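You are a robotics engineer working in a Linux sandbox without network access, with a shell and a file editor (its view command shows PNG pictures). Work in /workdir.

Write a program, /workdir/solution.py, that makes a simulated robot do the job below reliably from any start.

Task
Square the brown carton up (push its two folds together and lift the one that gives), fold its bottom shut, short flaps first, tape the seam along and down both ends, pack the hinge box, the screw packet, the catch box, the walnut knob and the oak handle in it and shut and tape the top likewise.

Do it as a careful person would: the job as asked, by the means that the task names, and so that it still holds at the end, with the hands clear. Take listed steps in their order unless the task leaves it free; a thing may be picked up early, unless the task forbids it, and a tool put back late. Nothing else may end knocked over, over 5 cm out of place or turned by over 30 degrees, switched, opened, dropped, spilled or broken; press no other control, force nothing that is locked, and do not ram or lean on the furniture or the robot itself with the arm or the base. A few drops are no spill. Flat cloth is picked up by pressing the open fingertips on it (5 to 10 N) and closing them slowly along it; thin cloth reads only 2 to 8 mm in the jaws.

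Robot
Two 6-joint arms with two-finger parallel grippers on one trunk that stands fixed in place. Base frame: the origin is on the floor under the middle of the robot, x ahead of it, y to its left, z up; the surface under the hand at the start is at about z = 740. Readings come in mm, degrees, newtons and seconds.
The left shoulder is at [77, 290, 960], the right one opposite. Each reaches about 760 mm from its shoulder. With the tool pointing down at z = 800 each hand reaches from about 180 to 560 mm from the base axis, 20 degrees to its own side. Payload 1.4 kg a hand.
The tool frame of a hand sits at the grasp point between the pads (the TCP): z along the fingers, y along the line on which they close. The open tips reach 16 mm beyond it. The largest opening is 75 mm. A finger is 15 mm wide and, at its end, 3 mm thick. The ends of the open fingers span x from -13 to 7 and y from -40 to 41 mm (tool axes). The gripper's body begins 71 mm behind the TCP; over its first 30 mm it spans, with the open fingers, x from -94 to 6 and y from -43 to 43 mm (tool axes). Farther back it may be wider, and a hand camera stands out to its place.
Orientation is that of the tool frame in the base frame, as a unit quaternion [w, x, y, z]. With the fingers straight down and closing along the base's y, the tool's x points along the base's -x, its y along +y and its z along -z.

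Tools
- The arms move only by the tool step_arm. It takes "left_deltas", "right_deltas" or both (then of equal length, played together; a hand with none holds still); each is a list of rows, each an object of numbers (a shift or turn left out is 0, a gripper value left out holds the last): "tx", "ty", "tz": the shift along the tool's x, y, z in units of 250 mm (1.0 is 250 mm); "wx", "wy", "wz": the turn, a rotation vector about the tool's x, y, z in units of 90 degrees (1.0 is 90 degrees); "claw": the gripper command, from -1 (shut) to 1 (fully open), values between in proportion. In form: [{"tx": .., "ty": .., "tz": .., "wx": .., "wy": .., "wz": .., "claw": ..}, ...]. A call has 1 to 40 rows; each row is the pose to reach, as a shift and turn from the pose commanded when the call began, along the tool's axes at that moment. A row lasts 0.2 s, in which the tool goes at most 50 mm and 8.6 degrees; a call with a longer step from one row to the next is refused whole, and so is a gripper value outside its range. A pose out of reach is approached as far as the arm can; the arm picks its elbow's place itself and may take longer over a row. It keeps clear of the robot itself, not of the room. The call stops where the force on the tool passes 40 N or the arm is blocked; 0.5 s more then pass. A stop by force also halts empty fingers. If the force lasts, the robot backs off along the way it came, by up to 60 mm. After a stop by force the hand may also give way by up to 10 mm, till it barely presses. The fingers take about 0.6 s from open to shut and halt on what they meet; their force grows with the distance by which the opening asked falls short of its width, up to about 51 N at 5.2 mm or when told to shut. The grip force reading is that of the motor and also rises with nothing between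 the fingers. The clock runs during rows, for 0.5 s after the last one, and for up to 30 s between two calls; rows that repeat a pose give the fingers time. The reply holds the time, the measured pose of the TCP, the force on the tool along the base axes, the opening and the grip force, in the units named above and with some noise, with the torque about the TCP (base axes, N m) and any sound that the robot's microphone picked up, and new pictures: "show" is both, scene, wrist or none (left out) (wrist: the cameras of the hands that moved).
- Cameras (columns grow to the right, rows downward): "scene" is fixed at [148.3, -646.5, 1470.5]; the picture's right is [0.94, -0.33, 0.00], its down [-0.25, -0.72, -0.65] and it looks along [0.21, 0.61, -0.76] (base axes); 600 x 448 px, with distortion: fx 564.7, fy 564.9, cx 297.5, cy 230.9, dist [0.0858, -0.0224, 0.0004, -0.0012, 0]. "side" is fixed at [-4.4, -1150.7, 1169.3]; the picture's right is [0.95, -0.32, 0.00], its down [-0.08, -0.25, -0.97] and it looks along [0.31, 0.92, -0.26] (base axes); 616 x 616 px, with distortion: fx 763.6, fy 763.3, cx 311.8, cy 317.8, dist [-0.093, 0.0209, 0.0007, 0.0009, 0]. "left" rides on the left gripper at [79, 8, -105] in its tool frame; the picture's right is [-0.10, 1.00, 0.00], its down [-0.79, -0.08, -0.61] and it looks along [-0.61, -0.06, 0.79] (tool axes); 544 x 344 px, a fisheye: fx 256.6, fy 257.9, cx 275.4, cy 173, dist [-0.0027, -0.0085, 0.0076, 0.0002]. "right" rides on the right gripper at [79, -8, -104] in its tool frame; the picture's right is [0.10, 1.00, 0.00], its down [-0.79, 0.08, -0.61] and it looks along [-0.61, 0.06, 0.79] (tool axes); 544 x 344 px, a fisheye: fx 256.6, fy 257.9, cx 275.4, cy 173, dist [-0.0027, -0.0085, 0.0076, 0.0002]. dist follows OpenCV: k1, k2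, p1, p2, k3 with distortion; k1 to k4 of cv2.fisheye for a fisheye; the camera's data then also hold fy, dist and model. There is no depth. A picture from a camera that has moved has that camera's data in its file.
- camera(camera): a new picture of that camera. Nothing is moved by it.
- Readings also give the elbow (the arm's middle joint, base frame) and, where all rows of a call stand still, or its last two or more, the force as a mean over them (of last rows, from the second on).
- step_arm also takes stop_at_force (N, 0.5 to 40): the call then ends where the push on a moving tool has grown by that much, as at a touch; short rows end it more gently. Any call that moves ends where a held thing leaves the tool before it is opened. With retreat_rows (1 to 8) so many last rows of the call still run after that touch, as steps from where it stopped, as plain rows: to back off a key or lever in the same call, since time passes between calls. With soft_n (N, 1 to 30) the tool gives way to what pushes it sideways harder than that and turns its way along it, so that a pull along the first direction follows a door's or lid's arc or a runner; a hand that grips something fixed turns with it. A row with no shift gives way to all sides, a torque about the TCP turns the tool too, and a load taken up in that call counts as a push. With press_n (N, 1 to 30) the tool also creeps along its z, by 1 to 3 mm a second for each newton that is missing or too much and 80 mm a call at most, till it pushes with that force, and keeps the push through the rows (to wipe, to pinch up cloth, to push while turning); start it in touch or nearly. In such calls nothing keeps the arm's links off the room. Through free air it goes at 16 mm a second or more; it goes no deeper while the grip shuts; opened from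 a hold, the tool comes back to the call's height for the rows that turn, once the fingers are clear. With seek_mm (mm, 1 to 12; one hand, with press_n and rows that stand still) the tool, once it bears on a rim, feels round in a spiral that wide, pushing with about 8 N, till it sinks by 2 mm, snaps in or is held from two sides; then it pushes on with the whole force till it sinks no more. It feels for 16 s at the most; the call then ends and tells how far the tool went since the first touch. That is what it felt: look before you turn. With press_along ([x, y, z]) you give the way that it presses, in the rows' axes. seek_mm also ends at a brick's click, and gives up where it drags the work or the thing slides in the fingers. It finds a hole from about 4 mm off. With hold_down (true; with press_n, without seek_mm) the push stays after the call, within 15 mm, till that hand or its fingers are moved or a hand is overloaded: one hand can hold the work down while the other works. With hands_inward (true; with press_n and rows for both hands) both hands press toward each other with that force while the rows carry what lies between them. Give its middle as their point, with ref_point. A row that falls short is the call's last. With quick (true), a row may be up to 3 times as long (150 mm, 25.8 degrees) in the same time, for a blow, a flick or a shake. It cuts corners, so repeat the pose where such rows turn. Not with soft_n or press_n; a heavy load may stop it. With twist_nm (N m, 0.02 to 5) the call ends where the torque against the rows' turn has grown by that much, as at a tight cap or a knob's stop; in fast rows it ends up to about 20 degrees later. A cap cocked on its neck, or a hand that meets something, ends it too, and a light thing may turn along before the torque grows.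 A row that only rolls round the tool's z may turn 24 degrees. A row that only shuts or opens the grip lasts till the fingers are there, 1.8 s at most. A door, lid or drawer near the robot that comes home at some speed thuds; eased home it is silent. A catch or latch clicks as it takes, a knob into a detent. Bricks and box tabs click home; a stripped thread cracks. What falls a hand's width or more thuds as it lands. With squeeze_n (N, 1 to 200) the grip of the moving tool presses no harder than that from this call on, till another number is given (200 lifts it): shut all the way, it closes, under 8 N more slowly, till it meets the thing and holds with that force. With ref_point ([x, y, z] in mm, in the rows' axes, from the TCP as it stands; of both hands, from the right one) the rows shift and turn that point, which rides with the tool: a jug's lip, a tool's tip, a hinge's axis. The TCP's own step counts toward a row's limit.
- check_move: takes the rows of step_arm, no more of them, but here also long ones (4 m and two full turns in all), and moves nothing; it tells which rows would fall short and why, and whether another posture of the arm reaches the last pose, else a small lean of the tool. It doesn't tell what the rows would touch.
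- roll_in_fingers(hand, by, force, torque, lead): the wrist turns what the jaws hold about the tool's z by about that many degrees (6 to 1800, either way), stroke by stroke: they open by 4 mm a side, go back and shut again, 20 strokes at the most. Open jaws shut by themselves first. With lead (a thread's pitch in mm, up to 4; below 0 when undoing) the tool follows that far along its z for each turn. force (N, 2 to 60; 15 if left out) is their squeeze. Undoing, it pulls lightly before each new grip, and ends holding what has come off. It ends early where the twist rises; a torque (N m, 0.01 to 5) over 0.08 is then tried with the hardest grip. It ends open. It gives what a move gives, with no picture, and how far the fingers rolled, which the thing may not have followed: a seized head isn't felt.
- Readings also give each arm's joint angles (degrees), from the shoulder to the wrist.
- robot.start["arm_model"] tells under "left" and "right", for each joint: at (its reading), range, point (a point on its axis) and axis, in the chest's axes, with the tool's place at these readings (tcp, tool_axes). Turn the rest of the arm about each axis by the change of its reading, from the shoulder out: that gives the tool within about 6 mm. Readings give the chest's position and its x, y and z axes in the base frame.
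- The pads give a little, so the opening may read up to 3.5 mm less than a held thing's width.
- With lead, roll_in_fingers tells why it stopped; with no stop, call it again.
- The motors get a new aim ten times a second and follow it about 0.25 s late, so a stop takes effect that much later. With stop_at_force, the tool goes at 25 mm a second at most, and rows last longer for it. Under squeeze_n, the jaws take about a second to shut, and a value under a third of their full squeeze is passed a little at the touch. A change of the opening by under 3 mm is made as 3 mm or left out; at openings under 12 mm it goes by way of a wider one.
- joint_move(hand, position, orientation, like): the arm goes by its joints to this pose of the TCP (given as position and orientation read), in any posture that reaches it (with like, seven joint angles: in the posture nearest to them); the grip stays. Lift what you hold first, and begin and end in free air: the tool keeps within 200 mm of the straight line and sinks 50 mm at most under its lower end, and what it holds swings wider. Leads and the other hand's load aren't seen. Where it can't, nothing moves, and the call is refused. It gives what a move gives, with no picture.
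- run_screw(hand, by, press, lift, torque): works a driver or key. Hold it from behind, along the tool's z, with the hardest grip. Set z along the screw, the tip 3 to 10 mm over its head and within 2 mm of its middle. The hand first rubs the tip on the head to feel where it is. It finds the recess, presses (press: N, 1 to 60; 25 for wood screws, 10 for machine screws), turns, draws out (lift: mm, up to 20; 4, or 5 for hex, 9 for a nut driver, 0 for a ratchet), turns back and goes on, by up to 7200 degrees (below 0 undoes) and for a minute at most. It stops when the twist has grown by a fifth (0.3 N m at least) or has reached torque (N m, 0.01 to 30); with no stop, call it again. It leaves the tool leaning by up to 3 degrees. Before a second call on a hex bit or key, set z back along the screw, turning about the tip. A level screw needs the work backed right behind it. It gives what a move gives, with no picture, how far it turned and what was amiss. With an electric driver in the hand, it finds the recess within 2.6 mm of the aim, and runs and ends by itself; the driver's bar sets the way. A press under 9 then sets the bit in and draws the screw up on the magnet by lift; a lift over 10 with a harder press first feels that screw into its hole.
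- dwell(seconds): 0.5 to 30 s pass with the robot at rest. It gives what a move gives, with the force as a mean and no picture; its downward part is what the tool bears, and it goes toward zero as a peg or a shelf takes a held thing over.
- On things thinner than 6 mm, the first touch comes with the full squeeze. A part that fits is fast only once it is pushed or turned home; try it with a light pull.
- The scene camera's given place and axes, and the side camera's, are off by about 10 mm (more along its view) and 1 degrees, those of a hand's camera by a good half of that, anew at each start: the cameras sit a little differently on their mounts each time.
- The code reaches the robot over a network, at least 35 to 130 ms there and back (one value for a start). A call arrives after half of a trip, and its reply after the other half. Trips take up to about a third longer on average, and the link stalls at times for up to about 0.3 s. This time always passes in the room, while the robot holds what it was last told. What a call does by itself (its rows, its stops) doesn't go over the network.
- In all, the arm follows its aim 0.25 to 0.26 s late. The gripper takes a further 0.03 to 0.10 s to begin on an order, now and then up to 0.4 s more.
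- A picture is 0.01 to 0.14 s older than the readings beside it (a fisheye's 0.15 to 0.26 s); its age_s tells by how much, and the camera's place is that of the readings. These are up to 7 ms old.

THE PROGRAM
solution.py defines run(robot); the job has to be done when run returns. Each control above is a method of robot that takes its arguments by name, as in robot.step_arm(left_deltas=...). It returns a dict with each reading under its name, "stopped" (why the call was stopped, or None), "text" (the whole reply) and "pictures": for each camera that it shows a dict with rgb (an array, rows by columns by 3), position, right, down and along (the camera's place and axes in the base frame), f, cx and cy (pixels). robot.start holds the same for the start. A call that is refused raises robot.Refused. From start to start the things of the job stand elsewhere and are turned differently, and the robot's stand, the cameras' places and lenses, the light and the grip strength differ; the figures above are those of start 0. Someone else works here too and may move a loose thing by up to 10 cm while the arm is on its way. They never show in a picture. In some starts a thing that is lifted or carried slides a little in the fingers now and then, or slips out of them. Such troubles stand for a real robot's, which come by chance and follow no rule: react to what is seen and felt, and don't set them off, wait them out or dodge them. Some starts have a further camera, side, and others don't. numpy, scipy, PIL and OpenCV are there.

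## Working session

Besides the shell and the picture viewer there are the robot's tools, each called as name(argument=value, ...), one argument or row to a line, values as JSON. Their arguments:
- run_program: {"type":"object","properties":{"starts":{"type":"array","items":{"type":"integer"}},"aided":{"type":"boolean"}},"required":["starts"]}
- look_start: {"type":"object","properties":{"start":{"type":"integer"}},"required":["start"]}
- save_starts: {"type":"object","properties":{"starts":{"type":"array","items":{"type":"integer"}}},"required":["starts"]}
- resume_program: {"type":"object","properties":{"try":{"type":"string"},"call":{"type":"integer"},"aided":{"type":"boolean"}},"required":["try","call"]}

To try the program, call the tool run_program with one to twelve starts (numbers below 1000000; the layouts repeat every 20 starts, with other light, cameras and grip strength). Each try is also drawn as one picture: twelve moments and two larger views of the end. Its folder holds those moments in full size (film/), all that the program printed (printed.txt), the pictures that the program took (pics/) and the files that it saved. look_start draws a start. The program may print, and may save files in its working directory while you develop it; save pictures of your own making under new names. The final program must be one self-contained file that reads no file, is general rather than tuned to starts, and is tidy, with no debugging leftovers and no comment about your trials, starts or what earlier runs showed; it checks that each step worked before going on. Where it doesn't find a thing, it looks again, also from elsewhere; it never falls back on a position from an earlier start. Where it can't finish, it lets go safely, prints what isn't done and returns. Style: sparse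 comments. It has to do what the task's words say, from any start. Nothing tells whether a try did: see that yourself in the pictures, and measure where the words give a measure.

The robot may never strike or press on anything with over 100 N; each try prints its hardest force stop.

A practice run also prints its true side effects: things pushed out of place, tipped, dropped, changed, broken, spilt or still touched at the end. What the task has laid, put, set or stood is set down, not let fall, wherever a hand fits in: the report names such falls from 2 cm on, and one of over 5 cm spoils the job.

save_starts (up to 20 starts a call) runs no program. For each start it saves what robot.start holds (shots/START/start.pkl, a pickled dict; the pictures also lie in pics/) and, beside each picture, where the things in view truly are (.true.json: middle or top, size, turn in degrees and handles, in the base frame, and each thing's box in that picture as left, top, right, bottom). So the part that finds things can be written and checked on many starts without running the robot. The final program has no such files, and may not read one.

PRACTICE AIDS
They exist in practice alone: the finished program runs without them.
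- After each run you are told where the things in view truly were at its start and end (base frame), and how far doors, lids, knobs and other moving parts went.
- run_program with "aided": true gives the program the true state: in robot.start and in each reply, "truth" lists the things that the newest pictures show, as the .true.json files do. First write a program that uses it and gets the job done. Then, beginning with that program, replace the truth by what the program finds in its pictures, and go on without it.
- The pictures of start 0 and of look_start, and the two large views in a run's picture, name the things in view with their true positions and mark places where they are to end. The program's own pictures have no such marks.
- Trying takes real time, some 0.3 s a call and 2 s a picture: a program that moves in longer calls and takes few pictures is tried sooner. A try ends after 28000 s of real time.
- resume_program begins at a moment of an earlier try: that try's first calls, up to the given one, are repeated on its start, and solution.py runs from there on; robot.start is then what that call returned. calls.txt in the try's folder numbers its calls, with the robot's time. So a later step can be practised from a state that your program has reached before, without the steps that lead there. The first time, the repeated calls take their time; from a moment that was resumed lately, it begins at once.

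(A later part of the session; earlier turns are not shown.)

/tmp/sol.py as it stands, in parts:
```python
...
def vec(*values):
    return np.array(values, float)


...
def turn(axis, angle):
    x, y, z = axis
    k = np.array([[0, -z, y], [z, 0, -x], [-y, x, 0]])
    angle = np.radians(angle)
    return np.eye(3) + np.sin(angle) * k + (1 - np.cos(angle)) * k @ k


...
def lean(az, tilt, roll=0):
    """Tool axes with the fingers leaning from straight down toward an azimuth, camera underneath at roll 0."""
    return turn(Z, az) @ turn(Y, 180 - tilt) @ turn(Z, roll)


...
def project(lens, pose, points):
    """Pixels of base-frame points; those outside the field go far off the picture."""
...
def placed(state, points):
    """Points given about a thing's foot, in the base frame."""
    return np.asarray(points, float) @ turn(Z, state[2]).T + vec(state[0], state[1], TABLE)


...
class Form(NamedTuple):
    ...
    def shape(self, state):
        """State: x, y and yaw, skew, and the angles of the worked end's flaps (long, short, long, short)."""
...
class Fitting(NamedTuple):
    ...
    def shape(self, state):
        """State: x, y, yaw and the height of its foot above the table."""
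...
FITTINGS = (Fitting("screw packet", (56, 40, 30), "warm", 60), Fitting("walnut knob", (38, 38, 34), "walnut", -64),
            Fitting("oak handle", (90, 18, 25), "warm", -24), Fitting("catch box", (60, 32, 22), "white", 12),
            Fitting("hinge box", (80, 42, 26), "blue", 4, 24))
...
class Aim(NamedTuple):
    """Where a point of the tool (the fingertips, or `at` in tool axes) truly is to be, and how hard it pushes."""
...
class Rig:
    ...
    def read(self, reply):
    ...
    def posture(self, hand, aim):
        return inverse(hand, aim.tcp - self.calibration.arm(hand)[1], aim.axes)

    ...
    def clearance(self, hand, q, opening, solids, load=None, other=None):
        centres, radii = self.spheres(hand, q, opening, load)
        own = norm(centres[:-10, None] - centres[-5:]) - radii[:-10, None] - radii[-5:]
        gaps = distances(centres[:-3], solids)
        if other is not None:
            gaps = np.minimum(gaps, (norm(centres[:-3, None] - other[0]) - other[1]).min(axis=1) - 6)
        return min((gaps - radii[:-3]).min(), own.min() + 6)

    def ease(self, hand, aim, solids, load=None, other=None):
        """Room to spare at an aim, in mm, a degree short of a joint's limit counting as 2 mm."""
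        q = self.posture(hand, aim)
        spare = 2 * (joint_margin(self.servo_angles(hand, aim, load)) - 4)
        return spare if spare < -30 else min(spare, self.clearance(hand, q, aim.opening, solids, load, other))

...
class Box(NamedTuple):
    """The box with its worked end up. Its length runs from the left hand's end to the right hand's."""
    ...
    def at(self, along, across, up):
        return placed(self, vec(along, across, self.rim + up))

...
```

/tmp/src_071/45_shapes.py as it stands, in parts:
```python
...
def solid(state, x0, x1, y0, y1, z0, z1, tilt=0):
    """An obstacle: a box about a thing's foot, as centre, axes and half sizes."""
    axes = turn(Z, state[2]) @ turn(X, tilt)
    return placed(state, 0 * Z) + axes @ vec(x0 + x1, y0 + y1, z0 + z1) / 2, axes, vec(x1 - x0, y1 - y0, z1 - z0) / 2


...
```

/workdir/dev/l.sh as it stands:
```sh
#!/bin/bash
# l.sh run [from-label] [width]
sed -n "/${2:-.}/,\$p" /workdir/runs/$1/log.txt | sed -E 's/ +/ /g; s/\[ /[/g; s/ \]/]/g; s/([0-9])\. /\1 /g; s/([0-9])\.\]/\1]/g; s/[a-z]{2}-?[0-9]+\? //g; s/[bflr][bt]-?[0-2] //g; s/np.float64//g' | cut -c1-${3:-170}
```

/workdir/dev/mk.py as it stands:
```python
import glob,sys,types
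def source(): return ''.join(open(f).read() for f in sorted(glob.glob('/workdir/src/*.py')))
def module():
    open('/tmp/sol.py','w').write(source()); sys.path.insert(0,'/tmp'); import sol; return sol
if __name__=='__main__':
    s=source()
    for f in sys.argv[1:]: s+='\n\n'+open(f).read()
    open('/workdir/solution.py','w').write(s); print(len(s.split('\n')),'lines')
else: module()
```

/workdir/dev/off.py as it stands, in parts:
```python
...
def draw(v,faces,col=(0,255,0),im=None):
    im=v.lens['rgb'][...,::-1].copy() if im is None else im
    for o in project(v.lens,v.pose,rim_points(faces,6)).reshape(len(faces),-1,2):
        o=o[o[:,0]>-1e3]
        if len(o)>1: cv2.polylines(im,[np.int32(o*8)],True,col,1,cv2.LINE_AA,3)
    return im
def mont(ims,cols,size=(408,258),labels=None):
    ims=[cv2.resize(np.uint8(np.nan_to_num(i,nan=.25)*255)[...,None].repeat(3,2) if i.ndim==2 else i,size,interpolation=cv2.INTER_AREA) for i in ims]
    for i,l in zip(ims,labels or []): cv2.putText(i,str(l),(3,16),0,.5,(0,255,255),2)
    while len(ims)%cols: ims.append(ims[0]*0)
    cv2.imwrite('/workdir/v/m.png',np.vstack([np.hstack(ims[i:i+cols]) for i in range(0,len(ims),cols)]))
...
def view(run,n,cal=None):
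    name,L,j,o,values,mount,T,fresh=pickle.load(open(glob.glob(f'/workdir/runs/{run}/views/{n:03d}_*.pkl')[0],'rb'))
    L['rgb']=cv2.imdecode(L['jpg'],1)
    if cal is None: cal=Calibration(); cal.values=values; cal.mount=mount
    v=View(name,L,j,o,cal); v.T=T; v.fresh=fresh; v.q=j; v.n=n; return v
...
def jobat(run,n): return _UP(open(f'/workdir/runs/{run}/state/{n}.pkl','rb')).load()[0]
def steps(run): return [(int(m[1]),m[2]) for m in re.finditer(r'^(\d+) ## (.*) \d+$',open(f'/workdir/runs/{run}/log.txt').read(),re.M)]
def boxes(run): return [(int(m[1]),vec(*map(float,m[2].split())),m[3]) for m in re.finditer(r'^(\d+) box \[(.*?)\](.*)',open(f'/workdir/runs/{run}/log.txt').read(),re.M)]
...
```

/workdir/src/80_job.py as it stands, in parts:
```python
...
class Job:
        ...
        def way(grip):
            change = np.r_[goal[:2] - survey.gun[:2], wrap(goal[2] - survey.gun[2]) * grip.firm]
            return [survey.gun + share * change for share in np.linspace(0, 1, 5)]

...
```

```bash
cd /workdir && grep -E "heard|edge" runs/075_start17/log.txt | sed 's/ *> heard://' | head -40 | tr '\n' ';'; echo; for r in 11 15 16 18 26 39; do echo $r; grep -E "heard|^[0-9]+ tape" runs/075_start$r/log.txt | sed 's/ *> heard://; s/  */ /g' | tr '\n' ';'; echo; done; dev/l.sh 075_start17 "^624 close" 170 | grep -v "failed\|heard\|still there\|workplace\|room to work\|lower\|edge" | head -42
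```

```text
182 rip;184 rip;185 rip, rip;187 rip, rip;190 snap;191 edge -104 [-120.8    5.1   -7.3];284 rip;286 rip;287 rip, rip;289 rip;292 snap;293 edge -104 [-115.9    2.7   -4.6];294 rip;296 snap;356 rip;358 rip;359 rip, rip, rip;361 rip, rip, rip, rip;365 edge -104 [-115.4    3.7   -4. ];366 rip, rip;368 snap;
11
182 rip;184 rip;185 rip, rip;187 rip, rip, rip, rip;192 rip, rip;194 snap;212 tape [ 36.3 33.7 51.9 58. 85.1 85.3 102.5 30.9];431 rip;433 rip;434 rip, rip;436 rip, rip, rip, rip;441 rip, rip, snap, rip;443 snap;461 tape [97.9 78.8 54.5 62.9 68.9 66.7 85.8 70.2];
15
179 rip;181 rip;182 rip, rip;184 rip, rip, rip, rip;189 rip, rip;191 snap;209 tape [ 87.4 81.8 86.1 105.3 105.4 99.3 30.7 48.8];428 rip;430 rip;431 rip, rip, rip;433 rip, rip, rip, rip;438 rip, rip, snap, rip;440 snap;457 tape [117.1 111.5 80.4 94.1 98.8 89.7 78.7 68.7];
16
187 rip;189 rip;190 rip ; stopped in row 5 (left hand): the force on the tool passed its limit at 40 N (the readings are from after the stop); the commanded pose is now the measured one;196 snap;246 rip;248 rip;249 rip, rip, rip;251 rip, rip, rip, rip;256 rip, rip;258 snap;276 tape [90.6 83.9 70. 97.2 94.4 94.8 98.1 nan];499 rip;501 rip;502 rip, rip, rip;504 rip, rip, rip, rip;509 rip, rip, snap, rip;511 snap;528 tape [106. 77. 34.6 46.8 50.7 41.5 92.2 68.5];
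18
183 rip;184 rip, rip, rip;186 rip, rip, rip;189 rip;193 rip;195 snap;213 tape [108.1 103.7 72.9 84.9 104. -1.7 66.7 53.6];
26
190 rip;192 rip;193 rip, rip;195 rip, rip, rip, rip;200 rip, rip;202 snap;220 tape [113.7 113. 37.8 60.6 52.7 104.6 104.2 41.8];422 rip;424 rip;425 rip, rip, rip;427 rip, rip, rip, rip;432 rip, rip, snap, rip;434 snap;452 tape [117.5 116.5 18.4 38.9 40.2 40.8 31.1 59.2];
39
184 rip;186 rip;187 rip, rip, rip;189 rip, rip, rip, rip;194 rip, rip;196 snap;214 tape [117.4 112.6 86.9 89.5 117.1 113.3 98.8 36.3];412 rip;414 rip;415 rip, rip, rip;417 rip, rip, rip, rip;422 rip, rip, snap, rip;424 snap;441 tape [117.4 121.3 58.2 65.5 85.3 84.1 87.6 71. ];
624 close [684.8 82.3 155.4 5.6] 1.00 1.00 | [688, 84, 761] -24 t0
624 grasp hinge box [335.4 36 0 0] 8.01
626 held 41.40 [1.4 -0.4 0.5]
644 box [414.2 -113.2 -45.7 3.1 -1.1 0.3 -7.4 -1.5] 1.00 | [417 -109.5] -45.6 | C[462, -60, 790] y-46 t90 bb90 lb90 rb91 lw87 rw87 
644 | [445, -180, 763] 37 t1 | [354, -84, 767] -137 t5? | [416, -135, 756] -139 t180 | [390, -120, 760] 42 t90 | [386, -86, 768] 44 t90
644 ## fold the short top flaps 2662
651 ready [0.2 -0.3 -0.5] [0.4 0.6 -0.2] | C[462, -60, 790] y-46 t90 bb90 lb90 rb91 lw87 rw87 
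653 in [2.1 -0.9 7.5] [-0.5 -0.4 2.9] | C[462, -60, 790] y-45 t90 bb90 fb90 lb90 rb91 lt132 rt139 lw87 rw87 
656 pliers [-0.7 -0.7 0.1] [0 -1.9 0.3] 45.00 25.50 | C[462, -59, 790] y-45 t90 bb90 fb90 lb90 rb90 lt132 rt148 lw87 rw87 
664 box [413.1 -113.1 -45.8 3.3 0.5 90 -6.5 90] 0.94 | [416 -108] -45.4 | C[462, -59, 790] y-45 t90 bb90 fb90 lb90 lt79 rt89 lw87 rw87 
664 ## fold the long top flaps 2724
670 > stopped in row 20 (right hand): the force on the tool passed its limit at 52 N (the readings are from after the stop); the commanded pose is now the measured one
670 FAILED fold the long top flaps a move ended early: stopped in row 20 (right hand): the force on the tool passed its limit at 52 N (the readings are from after the sto
671 ## find the carton again 2747
684 identify (99, False, array([427., -105., -47., 3., 12., 90., -6., 90]), 0.94) | [430.5 -101] -46.0 | C[477, -52, 790] y-46 t90 bb90 fb90 lb90 rb90 bt14 lt79 rt89 lw87
684 ## fold the long top flaps 2779
691 > stopped in row 19 (right hand): the force on the tool passed its limit at 49 N (the readings are from after the stop); the commanded pose is now the measured one
691 FAILED fold the long top flaps a move ended early: stopped in row 19 (right hand): the force on the tool passed its limit at 49 N (the readings are from after the sto
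692 ## find the carton again 2801
705 identify (99, False, array([437., -102., -48., 3., 16., 90., -6., 90]), 0.95) | [441.5 -97.5] -46.7 | C[488, -49, 790] y-47 t90 bb90 fb90 lb90 rb90 bt15 lt79 rt89 lw8
705 ## fold the long top flaps 2832
712 > stopped in row 21 (right hand): the force on the tool passed its limit at 48 N (the readings are from after the stop); the commanded pose is now the measured one
712 FAILED fold the long top flaps a move ended early: stopped in row 21 (right hand): the force on the tool passed its limit at 48 N (the readings are from after the sto
713 ## find the carton again 2857
726 identify (99, False, array([450., -97., -49., 2., 14., 90., -5., 90]), 0.97) | [453 -93] -47.9 | C[500, -46, 790] y-48 t90 bb90 fb90 lb90 rb90 bt15 lt79 rt89 lw87 rw8
726 ## make room at the top 2891
726 bear ((60, 0), 11) ((60, 0), 9)
746 box [455.3 -163.9 -44 1.7 13.6 90 -6 90] 0.94 | [458 -158.5] -44.0 | C[502, -108, 790] y-44 t90 bb90 lb90 rb90 bt15 lt79 rt89 lw87 rw87 
746 ## fold the long top flaps 2953
752 > stopped in row 22 (right hand): the force on the tool passed its limit at 54 N (the readings are from after the stop); the commanded pose is now the measured one
752 FAILED fold the long top flaps a move ended early: stopped in row 22 (right hand): the force on the tool passed its limit at 54 N (the readings are from after the sto
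753 ## find the carton again 2972
766 identify (99, False, array([464., -157., -44., 3., 13., 90., -6., 90]), 0.95) | [467.5 -151.5] -43.3 | C[511, -101, 790] y-43 t90 bb90 fb90 lb90 rb90 bt16 lt79 rt88 l
766 ## fold the long top flaps 3003
773 > stopped in row 21 (right hand): the force on the tool passed its limit at 42 N (the readings are from after the stop); the commanded pose is now the measured one
773 FAILED fold the long top flaps a move ended early: stopped in row 21 (right hand): the force on the tool passed its limit at 42 N (the readings are from after the sto
774 ## find the carton again 3027
787 identify (99, False, array([471., -155., -45., 3., 11., 90., -6., 90]), 0.95) | [475 -149.5] -44.4 | C[519, -99, 790] y-45 t90 bb90 fb90 lb90 rb90 bt16 lt79 rt88 lw87
787 ## make room at the top 3062
787 bear ((60, 0), 11) ((60, 0), 9)
807 box [453.4 -161.7 -43.4 1.7 14.5 90 -5.5 90] 0.96 | [456 -156.5] -43.5 | C[500, -106, 790] y-43 t90 bb90 lb90 rb90 bt16 lt79 rt88 lw87 rw87 
807 FAILED END could not fold the long top flaps [('work', 1933)]
```

```bash
cd /workdir && cat src/20_arm.py; sed -n '/^def lean/,/^$/p' src/10_geometry.py; for r in 11 15 16 26 39; do dev/l.sh 075_start$r "pack the screw" 220 | grep -E "^[0-9]+ (\||grasp|pliers)|^[0-9]+ box" | awk '/ box /{b=$0;next} /\| \[.*\| \[.*\| \[.*\| \[.*\| \[/{print b; print} /pliers/{print}' | cut -c1-200; done
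```

```text
# ---------------------------------------------------------------- arm kinematics

SHOULDER = {"left": vec(60, 300, 960), "right": vec(60, -300, 960)}
UPPER, FORE, WRIST, FORE_BEND = 264, 252.2, 74, 13.76
GRASP_POINT = vec(44, 0, 166.3)
TIP = 16
LIMITS = np.array([[-140, -88, 22, -88, -88, -118], [140, 118, 175, 88, 88, 118]], float)
FLANGE = np.array([[0, 0, 1], [0, 1, 0], [-1, 0, 0]], float)


def chain(hand, q):
    """TCP, tool axes, and a point on each joint's axis with its direction."""
    out, side = heading(q[0])
    angles = np.radians([q[1], q[1] + q[2] - FORE_BEND, q[1] + q[2] + q[3]])
    links = vec(UPPER, FORE, WRIST)[:, None] * (np.sin(angles)[:, None] * out + np.cos(angles)[:, None] * Z)
    points = SHOULDER[hand] + np.cumsum([0 * out, 20 * out, *links, 0 * out], axis=0)
    pitched = turn(Z, q[0]) @ turn(Y, q[1] + q[2] + q[3] - 90)
    R = pitched @ turn(Z, q[4]) @ turn(X, q[5]) @ FLANGE
    return points[4] + R @ GRASP_POINT, R, points, np.array([Z, side, side, side, pitched[:, 2], R[:, 2]])


def forward(hand, q):
    return chain(hand, q)[:2]


def inverse(hand, p, R):
    """Joint angles for a pose; beyond reach the elbow angle runs on below its limit."""
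    w = p - R @ GRASP_POINT - SHOULDER[hand]
    az = azimuth(w)
    m = turn(Z, -az) @ R @ FLANGE.T
    pitch = np.arctan2(-m[2, 0], m[0, 0])
    r, z = np.hypot(w[0], w[1]) - 20 - WRIST * np.cos(pitch), w[2] + WRIST * np.sin(pitch)
    excess = max(0, np.hypot(r, z) - (UPPER + FORE - 1))
    d = max(np.hypot(r, z) - excess, 20)
    lift = np.degrees(np.arctan2(r, z) - np.arccos((UPPER ** 2 + d * d - FORE ** 2) / (2 * UPPER * d)))
    elbow = 180 + FORE_BEND - np.degrees(np.arccos((UPPER ** 2 + FORE ** 2 - d * d) / (2 * UPPER * FORE)))
    return vec(az, lift, elbow - excess, wrap(np.degrees(pitch) + 90 - lift - elbow),
               np.degrees(np.arcsin(np.clip(m[1, 0], -1, 1))), np.degrees(np.arctan2(-m[1, 2], m[1, 1])))


def joint_margin(q):
    return min((q - LIMITS[0]).min(), (LIMITS[1] - q).min())


FINGER_BALLS = np.array([[0, 2, 12, 4], [-5, 4, -10, 9], [-15, 7, -34, 14], [-48, 5, -48, 12], [-4, 13, -61, 10],
                         [-80, 6, -66, 13]], float)
HAND_BALLS = np.array([[-12, 26, -88, 17], [-12, -26, -88, 17], [-75, 26, -88, 17], [-75, -26, -88, 17],
                       [-40, 0, -130, 30], [82, 0, -114, 17]], float)
ARM_RADII = vec(35, 37, 52, 35, 35, 35, 55, 42, 42, 42, 55, 50)
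BALL_RADII = np.r_[FINGER_BALLS[:, 3], FINGER_BALLS[:, 3], HAND_BALLS[:, 3], ARM_RADII]


def balls(hand, q, opening):
    """Centres of spheres that cover an arm, from the fingertips to its foot."""
    p, R, points, axes = chain(hand, q)
    finger = FINGER_BALLS[:, :3] + opening / 2 * Y
    t = vec(0, 0.25, 0.5, 0.75)[:, None]
    return np.vstack([p + np.vstack([finger, finger * (1, -1, 1), HAND_BALLS[:, :3]]) @ R.T,
                      points[4] + 10 * axes[4], points[4] + 66 * axes[4], points[3] + t * (points[2] - points[3]),
                      points[2] + t * (points[1] - points[2]), points[1], points[0] - 60 * Z])


SERVO_GIVE = np.degrees(1 / vec(320, 380, 330, 13.5, 13.5, 11))
GEAR_GIVE = vec(0.04, 0.04, 0.06, 0.3, 0.3, 0.3)
GEAR_PLAY = vec(0.08, 0, 0, 0.1, 0.1, 0.1)


def torques(hand, q, point, force):
    _, _, points, axes = chain(hand, q)
    return np.cross(axes, point - points) @ force / 1000


def sag(hand, q, outer=0):
    """How far the joints yield beyond their encoders to the arm's weight and to outer torques."""
    _, R, points, axes = chain(hand, q)
    centres = np.array([(points[1] + points[2]) / 2, (points[2] + points[3]) / 2, (points[3] + points[4]) / 2,
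                        points[4] + 20 * R[:, 2], points[4] + R @ vec(10, 0, 80)])
    weights = np.triu(np.ones((6, 5)), -1) * vec(12, 9, 4.5, 4, 7)
    moments = np.einsum("jm,jmk->jk", weights, centres - points[:, None]) / 1000
    torque = outer + axes[:, 1] * moments[:, 0] - axes[:, 0] * moments[:, 1]
    return GEAR_GIVE * torque + GEAR_PLAY * np.tanh(torque / 0.1)
def lean(az, tilt, roll=0):
    """Tool axes with the fingers leaning from straight down toward an azimuth, camera underneath at roll 0."""
    return turn(Z, az) @ turn(Y, 180 - tilt) @ turn(Z, roll)

383 box [384.2 -131 -44.2 1.8 -5 -0.1 -11.8 -1.7] 0.92 | [385.5 -125.5] -45.0 | C[431, -76, 790] y-45 t90 bb90 rb90 ft-4 lw87 rw87 
383 | [413, -194, 763] 45 t0 | [330, -99, 766] -90 t2 | [364, -122, 756] -129 t1 | [377, -155, 755] 45 t0 | [382, -136, 781] 46 t4
395 pliers [-0.3 0 1.4] [-0.2 -1 0.5] 34.60 26.20 | C[430, -75, 790] y-45 t90 bb90 lb90 rb90 lt142 rt148 lw87 rw87 
380 box [419.9 -85.6 -45.9 0.8 -5.2 -1.6 -13.7 -1.9] 0.96 | [422.5 -84.5] -45.8 | C[469, -37, 790] y-46 t90 bb91 rb93 ft-6 lw88 rw88 
380 | [454, -154, 764] -137 t3 | [365, -52, 767] 146 t4 | [403, -93, 753] -138 t89 | [417, -117, 763] -136 t48 | [405, -88, 779] -149 t41
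392 pliers [-0.9 0.1 2.3] [1 -0.7 1.2] 30.60 24.80 | C[469, -35, 790] y-46 t90 bb90 lb90 rb90 lt146 rt148 lw88 rw88 
451 box [421.2 -69.5 -46.1 2.6 0.7 1.1 -6.6 -3.5] 0.93 | [426 -75.5] -46.9 | C[473, -27, 790] y-47 t90 bb90 rb90 ft-5 lw87 rw87 
451 | [453, -137, 762] 42 t0 | [361, -33, 764] -42 t0 | [409, -85, 753] 39 t90 | [427, -110, 762] 41 t76 | [397, -57, 767] 54 t21
463 pliers [-1.4 0.9 0.9] [0.9 -1.6 0.3] 27.80 24.30 | C[472, -26, 790] y-47 t90 bb90 lb90 rb90 lt146 rt148 lw87 rw87 
374 box [417.3 -82.8 -44.3 2.2 0.1 -0.4 -13 -1.5] 0.94 | [418 -87] -45.4 | C[463, -37, 790] y-45 t90 bb90 rb94 ft-5 lw87 rw87 
374 | [446, -154, 764] 40 t4 | [360, -59, 767] -87 t4 | [398, -94, 753] -138 t90 | [411, -119, 763] 45 t48 | [401, -91, 779] 31 t42
386 pliers [-1.3 1.3 1.1] [-0.5 -1.4 1.7] 32.90 26.20 | C[462, -34, 790] y-45 t90 bb90 lb90 rb90 lt143 rt148 lw87 rw87 
364 box [376.5 -142.2 -43.1 3.1 2.8 2.4 -12.8 -0.8] 0.89 | [380.5 -137] -43.1 | C[424, -86, 790] y-43 t90 bb90 lb94 ft-6 lw87 rw87 
364 | [409, -214, 763] -133 t2 | [325, -110, 767] 55 t4 | [358, -133, 756] 50 t0 | [371, -166, 755] -133 t0 | [377, -147, 781] 48 t4
376 pliers [-0.9 0 0.1] [0.1 -1.2 2.1] 32.20 25.40 | C[424, -84, 790] y-43 t90 bb90 lb90 rb90 lt144 rt148 lw87 rw87 
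```

```bash
cd /workdir && dev/l.sh 075_start18 "pack the screw" 170 | grep -v "failed\|heard\|still there\|workplace\|room to work\|lower\|edge\|identify\|## \| box \[" | cut -c1-190 | head -42; cat > /tmp/h.py <<'E'
from off import *
ims=[];lab=[]
for run in sorted(glob.glob('/workdir/runs/07[135]_*')):
    run=run.split('/')[-1]; txt=open(f'/workdir/runs/{run}/log.txt').read()
    for m in re.finditer(r'grasp (\w+ \w+) .*\n(?:.*>.*\n)*(\d+) close \[(.*?)\] (\S+) (\S+) (.*)',txt):
        c,a=float(m[4]),float(m[5])
        if c<.6 or a<.62:
            v=view(run,int(m[2])); f=[f for f in FITTINGS if f.name==m[1]][0]; st=vec(*map(float,m[3].split()))
            im=draw(v,f.shape(st)); u=project(v.lens,v.pose,placed(st,15*Z)).astype(int); u=np.clip(u,(80,60),(464,284))
            cue=np.uint8(np.nan_to_num(np.clip(v.cue(f.cue),0,1),nan=.25)*255)[...,None].repeat(3,2)
            for i in (im,cue): ims.append(i[u[1]-60:u[1]+60,u[0]-80:u[0]+80].copy())
            lab+=[f'{run[:3]}{run[9:]} {m[2]}',f'{c} {a}']
print(len(ims)); mont(ims[:48],8,(200,150),lab)
E
dev/py /tmp/h.py
```

```text
253 grasp screw packet [-3.8 12 0 0] 30.32
255 close [450.3 288 -7.8 8.5] 0.97 1.00 | [457, 285, 763] 173 t0
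255 grasp screw packet [-7.8 12 0 0] 28.49
257 held 39.20 [0.6 -0.9 0.2]
275 | [461, -156, 765] -134 t5
276 grasp walnut knob [-14.7 12 0 0] 36.28
278 close [543.2 172.2 -1.3 3.7] 0.87 0.95 | [549, 167, 765] 78 t0
278 grasp walnut knob [-14.8 12 0 0] 36.65
280 held 36.80 [3.3 -0.6 2]
298 | [455, -148, 764] -133 t3 | [358, -50, 767] 137 t6
299 grasp oak handle [262.2 12 18 0] 24.17
301 close [637.1 187.7 82.9 5.9] 0.63 0.66 | [642, 196, 760] 84 t0
301 grasp oak handle [262.9 12 18 0] 22.86
303 held 0.00 [0.7 0.1 -0.5]
303 FAILED pack the oak handle the oak handle is not between the fingers [('pack', 1839), ('pick', 1814)]
320 oak handle [640.9 257.3 92 5] 0.77 0.65 | [645, 253, 760] 96 t0
320 oak handle [641.4 257.3 87.1 8.8] 0.75 0.63 | [645, 253, 760] 96 t0
325 oak handle [641.9 253.7 95.9 0.8] 0.80 0.83 | [645, 253, 760] 96 t0
325 oak handle [643.7 253.4 96.5 -3] 0.83 0.70 | [645, 253, 760] 96 t0
326 grasp oak handle [275.9 28 12 0] 11.57
328 close [641.6 238.1 95.4 3.6] 0.70 0.71 | [645, 253, 760] 96 t0
328 grasp oak handle [275.4 28 12 0] 12.87
330 held 18.60 [2.2 0.8 3.2]
331 > stopped in row 6 (left hand): the held thing left the tool; the commanded pose is now the measured one
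331 FAILED pack the oak handle what the left hand held slipped out [('pack', 1839), ('pick', 1827), ('glide', 678), ('play', 687), ('send', 728)]
352 oak handle [588.8 251.3 74.6 2.9] 0.86 0.92 | [594, 248, 760] 75 t180
352 oak handle [592.1 250.7 73.3 6.5] 0.67 0.61 | [594, 248, 760] 75 t180
353 grasp oak handle [74.6 12 -6 28] 1.87
356 close [588.1 262.3 75.8 3.4] 0.40 0.49 | [594, 248, 760] 75 t180
356 FAILED pack the oak handle the oak handle is not under the hand [('pack', 1839), ('pick', 1808), ('confirm_fitting', 1143)]
374 oak handle [588.9 251.8 74.5 2.2] 0.90 0.91 | [594, 248, 760] 75 t180
374 oak handle [588.7 251.4 75.2 4] 0.65 0.50 | [594, 248, 760] 75 t180
375 grasp oak handle [254.5 -12 18 28] 1.14
377 close [591.3 253.2 75.6 2.4] 0.65 0.74 | [594, 248, 760] 75 t180
377 grasp oak handle [75.6 12 -6 28] 0.25
377 FAILED pack the oak handle a pose is out of the left arm's reach [('pack', 1839), ('pick', 1810), ('glide', 675), ('order', 656)]
394 oak handle [589.8 252.2 73.7 6.4] 0.79 0.83 | [594, 248, 760] 75 t180
394 oak handle [594.2 252.5 72.1 8] 0.73 0.61 | [594, 248, 760] 75 t180
395 grasp oak handle [73.7 12 -6 28] 0.93
398 close [588.7 260.7 75.7 6.6] 0.41 0.51 | [594, 248, 760] 75 t180
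398 FAILED pack the oak handle the oak handle is not under the hand [('pack', 1839), ('pick', 1808), ('confirm_fitting', 1143)]
415 oak handle [589.9 251.9 73.7 6.4] 0.77 0.82 | [594, 248, 760] 75 t180
28
```

View /workdir/v/m.png

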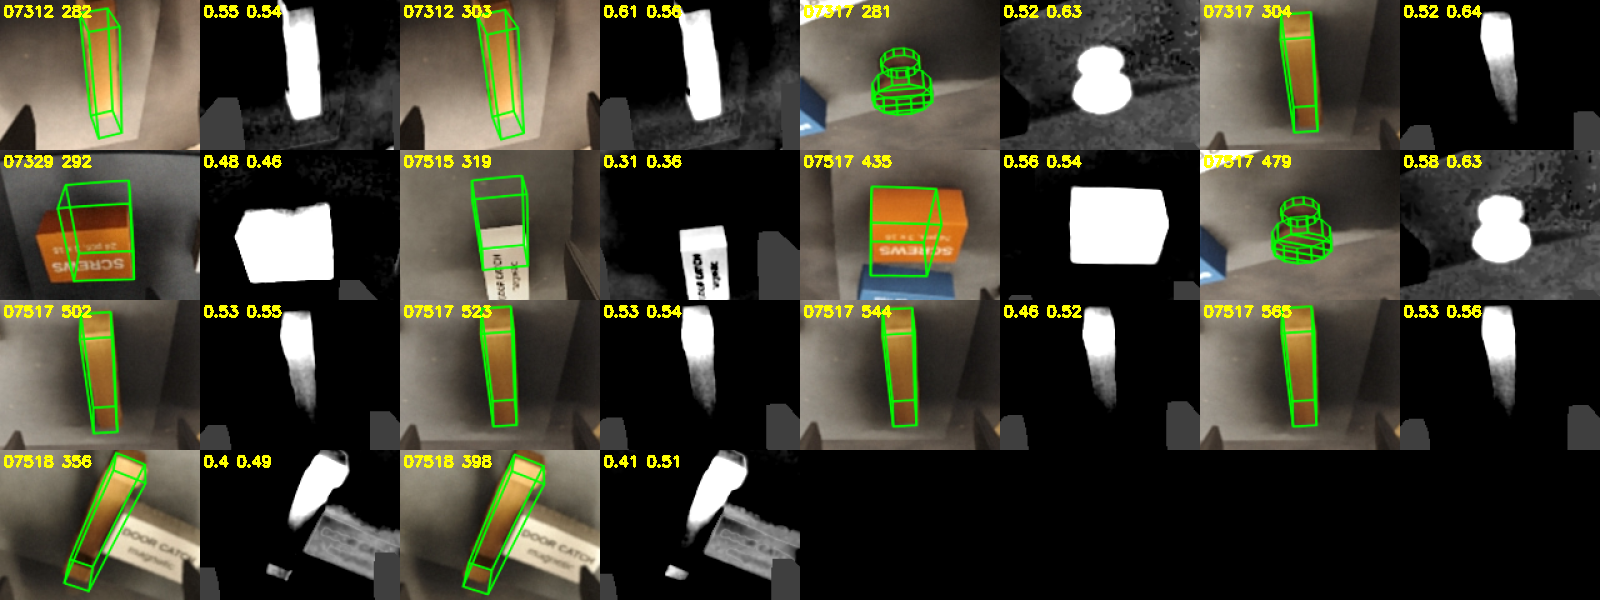

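```bash
cd /workdir && dev/l.sh 075_start18 "tape the bottom" 200 | head -18; cat > /tmp/h.py <<'E'
from off import *
ims=[];lab=[]
for run,ns in (('075_start18',(211,213)),('075_start17',(213,215,311,313))):
    for k in ns:
        v=view(run,k); ims.append(v.lens['rgb'][...,::-1].copy()); lab.append(f'{run[-2:]} {k}')
mont(ims,3,(544,344),lab)
E
dev/py /tmp/h.py
```

```text
166 ## tape the bottom 703
169 gun [512.9 -526.1 31.7] 0.74 0.81 | [511, -522, 769] 32 t0
171 gun held 21.80 [-2.2 1.1 1.8]
176 still there 0.80 0.72
182 press [-58.6 0.9 6.6] [-0.7 0.9 18.7] [105.4 2.3 -43.5] [5 -4.9 -2.6] | C[318, -209, 857] y-48 t89 bb91 fb91 lb100 rb100 lw87 rw87 
183 > heard: rip
184 > heard: rip, rip, rip
186 > heard: rip, rip, rip
188 end [48.5 20.7 4.7] [-0.5 0.7 17.9] [-87.7 10.7 15.2] [0.1 -0.7 7] | C[324, -211, 854] y-48 t90 bb91 fb91 lb100 rb99 lw87 rw87 
189 > heard: rip
190 edge -104 [-95.7 -1.3 14.2]
191 edge -109 [-98.6 -2.8 14.1]
192 edge -114 [-117.9 -0.5 0.4]
193 > heard: rip
194 down [48.8 20.7 5] [-0.2 0.5 17.9] [-108.8 -1.6 -49.8] [-4.3 3.5 -2.7] | C[325, -220, 854] y-45 t90 bb91 fb91 lb100 rb99 lw87 rw87 
195 > heard: snap
202 gun laid [-1.9 0.7 0.1]
204 ## check the bottom tape 1020
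```

View /workdir/v/m.png

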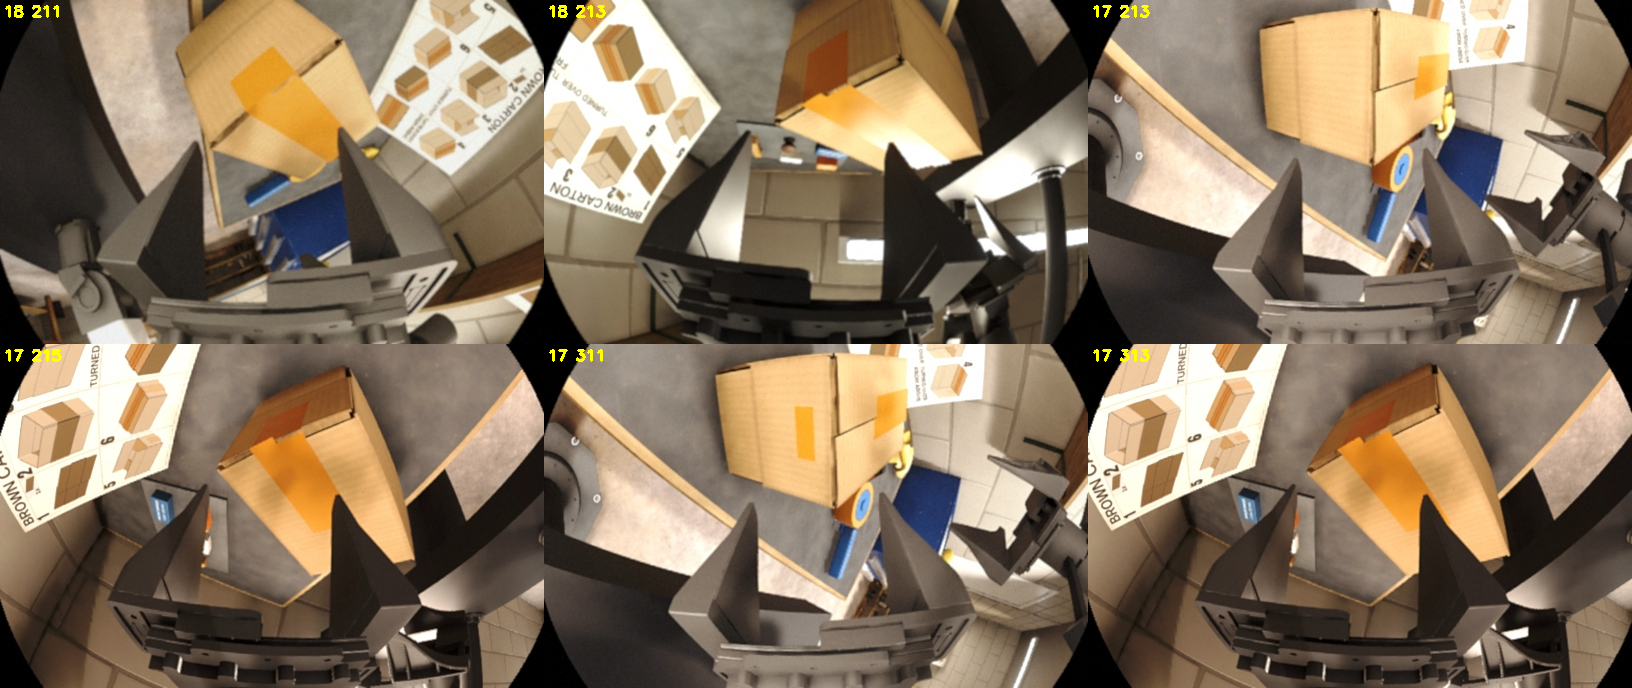

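```bash
cd /workdir && sed -n 1,62p src/45_shapes.py; cat > /tmp/h.py <<'E'
from off import *
job=jobat('075_start15',[n for n,s in steps('075_start15') if 'screw' in s][0]); rig=job.rig
for box in (job.box,Box(384,-131,-44,99),Box(440,-120,-48,99)):
    walls=[solid(box,-95,95,62,66,0,164),solid(box,-95,95,-66,-62,0,164),solid(box,92,96,-65,65,0,164),solid(box,-96,-92,-65,65,0,164)]
    print(np.round(box,0))
    for name,along,w,z,opts in (('hinge',62,42,30,[(-8,24),(-20,12)]),('catch',-64,32,26,[(-8,24),(-20,12)]),('packet',10,40,34,[(-23,12),(-25,6)]),('knob',10,38,38,[(28,38),(28,34),(32,40)]),('handle',-30,18,29,[(-8,24)])):
        for a,L in opts:
            out=[]
            for sway in ((0,) if abs(along)<20 else np.sign(along)*vec(8,12,16,20)):
                aim=Aim(box.at(along,a,z-99),turn(box.way(0,1,0),-sway)@lean(box.yaw+90,L),w+8,at=0*Z)
                q=rig.posture('left',aim)
                out.append((int(sway),[round(rig.clearance('left',q,w+8,[s])) for s in walls],round(rig.ease('left',aim,rig.room['body']))))
            print(name,a,L,out)
E
dev/py /tmp/h.py
```

```text
# ---------------------------------------------------------------- the things of the job

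def placed(state, points):
    """Points given about a thing's foot, in the base frame."""
    return np.asarray(points, float) @ turn(Z, state[2]).T + vec(state[0], state[1], TABLE)


def flat_shape(state):
    """The flat carton's four panels, about the middle of the long wall that lies on the table."""
    panels = (-94, 7.5, 36, 11.5, 112), (36, 11.5, 224, 11.5, 114), (-94, 0.5, 94, 0.5, 114), (94, 0.5, 224, 4, 112)
    return placed(state, [[[x0, -y, z0], [x1, -y, z1], [x1, y, z1], [x0, y, z0]] for x0, z0, x1, z1, y in panels])


HALF_LENGTH, HALF_WIDTH, WALL, FLAP = 95, 65, 97, 65


class Form(NamedTuple):
    """How the squared carton rests: with its other end open or shut, standing or lying with the worked end in front."""

    rim: float
    lying: bool

    def shape(self, state):
        """State: x, y and yaw, skew, and the angles of the worked end's flaps (long, short, long, short)."""
        ring = np.array([[-1, -1, 0], [1, -1, 0], [1, 1, 0], [-1, 1, 0]]) @ np.array(
            [HALF_LENGTH * X, HALF_WIDTH * heading(90 + state[3])[0], Z])
        faces = [ring] if self.rim < WALL + FLAP else []
        for a, b, angle in zip(ring, np.roll(ring, -1, 0), state[4:]):
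            along, top = (b - a) / norm(b - a), self.rim * Z
            c, d, flap = a + 2 * along + top, b - 2 * along + top, turn(along, -angle) @ (FLAP * Z)
            faces += [[a, b, b + top, a + top], [c, d, d + flap, c + flap]]
        if self.lying:
            faces = (faces - (self.rim - WALL / 2) * Z) @ turn(X, -90) + ring[2, 1] * Z
        return placed(state, faces)


SLEEVE, INVERTED = Form(WALL + FLAP, True), Form(WALL + FLAP, False)
ON_ITS_SIDE, UPRIGHT = Form(WALL + 2, True), Form(WALL + 2, False)


def drum(x, y, radius, z0, z1):
    ring = np.array([vec(x, y, 0) + radius * heading(30 * i)[0] for i in range(13)])
    sides = [[a + z0 * Z, b + z0 * Z, b + z1 * Z, a + z1 * Z] for a, b in zip(ring, ring[1:])]
    return np.array(sides + [ring[[i, i + 1, 10 - i, 11 - i]] + z1 * Z for i in range(5)])


def gun_shape(state):
    """The blue parts of the tape gun lying on its side: the handle and the hub of the roll."""
    return placed(state, np.vstack([block(-152, -29, -28, -6, 13, 45), drum(30, 12, 35, 54, 55)[12:]]))


def placard_shape(state):
    return placed(state, [[[-210, 0, 0], [210, 0, 0], [210, 96, 265], [-210, 96, 265]]])


class Fitting(NamedTuple):
    """A thing to pack, with its place along the box and above the box's floor."""

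    name: str
    size: tuple
[426. -92. -46.  99.]
hinge -8 24 [(8, [80, 66, 42, 133], -83), (12, [32, 21, 3, 111], -49), (16, [11, 8, -10, 74], -16), (20, [11, 3, -3, 69], 30)]
hinge -20 12 [(8, [75, 44, 20, 133], -75), (12, [7, 22, -1, 105], -41), (16, [4, 18, -5, 72], -1), (20, [4, 18, -3, 68], 38)]
catch -8 24 [(-8, [11, -10, 33, -8], 20), (-12, [11, -14, 21, -5], -4), (-16, [12, 11, 37, 19], -32), (-20, [37, 21, 61, 38], -63)]
catch -20 12 [(-8, [4, 15, 34, -8], 26), (-12, [4, 12, 21, -5], 4), (-16, [5, 18, 26, 13], -25), (-20, [16, 22, 63, 36], -57)]
packet -23 12 [(0, [12, 19, 10, 77], -42)]
packet -25 6 [(0, [2, 24, 12, 74], -39)]
knob 28 38 [(0, [27, 30, 7, 84], -54)]
knob 28 34 [(0, [16, 25, 9, 81], -49)]
knob 32 40 [(0, [23, 27, 7, 85], -55)]
handle -8 24 [(-8, [12, 11, 53, 45], -35), (-12, [50, 34, 41, 76], -68), (-16, [77, 59, 58, 106], -99), (-20, [118, 108, 117, 128], -130)]
[ 384 -131  -44   99]
hinge -8 24 [(8, [137, 123, 115, 134], -109), (12, [79, 49, 24, 134], -76), (16, [20, 14, -3, 98], -43), (20, [11, 2, -3, 63], -11)]
hinge -20 12 [(8, [108, 73, 66, 133], -90), (12, [35, 27, -2, 119], -57), (16, [6, 17, -16, 84], -23), (20, [4, 18, -3, 71], 23)]
catch -8 24 [(-8, [11, -19, 35, -8], -1), (-12, [13, 9, 40, 12], -28), (-16, [30, 16, 67, 31], -58), (-20, [65, 32, 60, 55], -88)]
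catch -20 12 [(-8, [4, 5, 35, -8], 16), (-12, [4, 3, 22, -5], -12), (-16, [8, 15, 61, 25], -41), (-20, [38, 24, 61, 44], -72)]
packet -23 12 [(0, [38, 24, 1, 87], -58)]
packet -25 6 [(0, [13, 22, 7, 80], -49)]
knob 28 38 [(0, [50, 82, 51, 114], -88)]
knob 28 34 [(0, [39, 73, 36, 105], -78)]
knob 32 40 [(0, [50, 87, 55, 115], -90)]
handle -8 24 [(-8, [46, 25, 46, 66], -62), (-12, [83, 45, 53, 99], -93), (-16, [118, 96, 110, 131], -124), (-20, [133, 151, 167, 129], -154)]
[ 440 -120  -48   99]
hinge -8 24 [(8, [172, 165, 225, 158], -141), (12, [147, 142, 131, 158], -108), (16, [74, 61, 32, 135], -74), (20, [17, 14, -5, 91], -41)]
hinge -20 12 [(8, [169, 168, 209, 158], -135), (12, [138, 120, 113, 158], -101), (16, [65, 41, 11, 128], -67), (20, [5, 18, -12, 90], -34)]
catch -8 24 [(-8, [11, 11, 52, 7], -26), (-12, [37, 22, 69, 29], -58), (-16, [68, 49, 65, 62], -90), (-20, [97, 85, 115, 101], -122)]
catch -20 12 [(-8, [5, 18, 44, 2], -20), (-12, [17, 22, 71, 26], -53), (-16, [65, 38, 62, 57], -86), (-20, [100, 73, 106, 97], -117)]
packet -23 12 [(0, [118, 92, 94, 142], -102)]
packet -25 6 [(0, [115, 86, 88, 138], -99)]
knob 28 38 [(0, [110, 140, 118, 151], -111)]
knob 28 34 [(0, [102, 134, 109, 148], -107)]
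knob 32 40 [(0, [110, 143, 120, 151], -112)]
handle -8 24 [(-8, [79, 65, 69, 104], -94), (-12, [133, 125, 136, 150], -126), (-16, [170, 162, 204, 156], -158), (-20, [168, 161, 209, 154], -189)]
```

```bash
cd /workdir && cat > /tmp/h.py <<'E'
from off import *
job=jobat('075_start15',[n for n,s in steps('075_start15') if 'screw' in s][0]); rig=job.rig
for box in (job.box,Box(384,-131,-44,99),Box(440,-120,-48,99)):
    walls=[solid(box,-95,95,62,66,0,164),solid(box,-95,95,-66,-62,0,164),solid(box,92,96,-65,65,0,164),solid(box,-96,-92,-65,65,0,164)]
    print(np.round(box,0))
    for name,along,w,z,opts in (('hinge',62,42,34,[(-13,18)]),('catch',-55,32,28,[(-13,18)]),('packet',13,40,38,[(-23,12)]),('knob',13,38,40,[(28,38),(28,34),(28,30)]),('handle',-21,18,30,[(-13,18)])):
        for a,L in opts:
            for sway in range(-12,40):
                aim=Aim(box.at(along,a,z-99),turn(box.way(0,1,0),-sway)@lean(box.yaw+90,L),w+8,at=0*Z)
                if rig.ease('left',aim,rig.room['body'])>=20: break
            q=rig.posture('left',aim)
            print(name,a,L,sway,[round(rig.clearance('left',q,w+8,[s])) for s in walls])
E
dev/py /tmp/h.py
```

```text
[426. -92. -46.  99.]
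hinge -13 18 19 [6, 16, -3, 76]
catch -13 18 -7 [6, 5, 29, 1]
packet -23 12 7 [7, 15, 25, 50]
knob 28 38 9 [-1, 3, 16, 44]
knob 28 34 8 [-8, 14, 19, 46]
knob 28 30 8 [-15, 17, 23, 46]
handle -13 18 -1 [6, 12, 19, 30]
[ 384 -131  -44   99]
hinge -13 18 21 [6, 15, -3, 72]
catch -13 18 -4 [6, -1, 39, -2]
packet -23 12 9 [7, 15, 29, 46]
knob 28 38 39 [-1, -15, 50, -21]
knob 28 34 39 [-8, -3, 49, -22]
knob 28 30 11 [-15, 16, 26, 41]
handle -13 18 2 [6, 6, 28, 24]
[ 440 -120  -48   99]
hinge -13 18 26 [6, 13, -3, 51]
catch -13 18 -2 [6, 11, 45, -4]
packet -23 12 14 [7, 15, 43, 38]
knob 28 38 16 [-1, 2, 35, 31]
knob 28 34 15 [-8, 13, 37, 33]
knob 28 30 15 [-15, 17, 41, 33]
handle -13 18 6 [6, 16, 41, 17]
```

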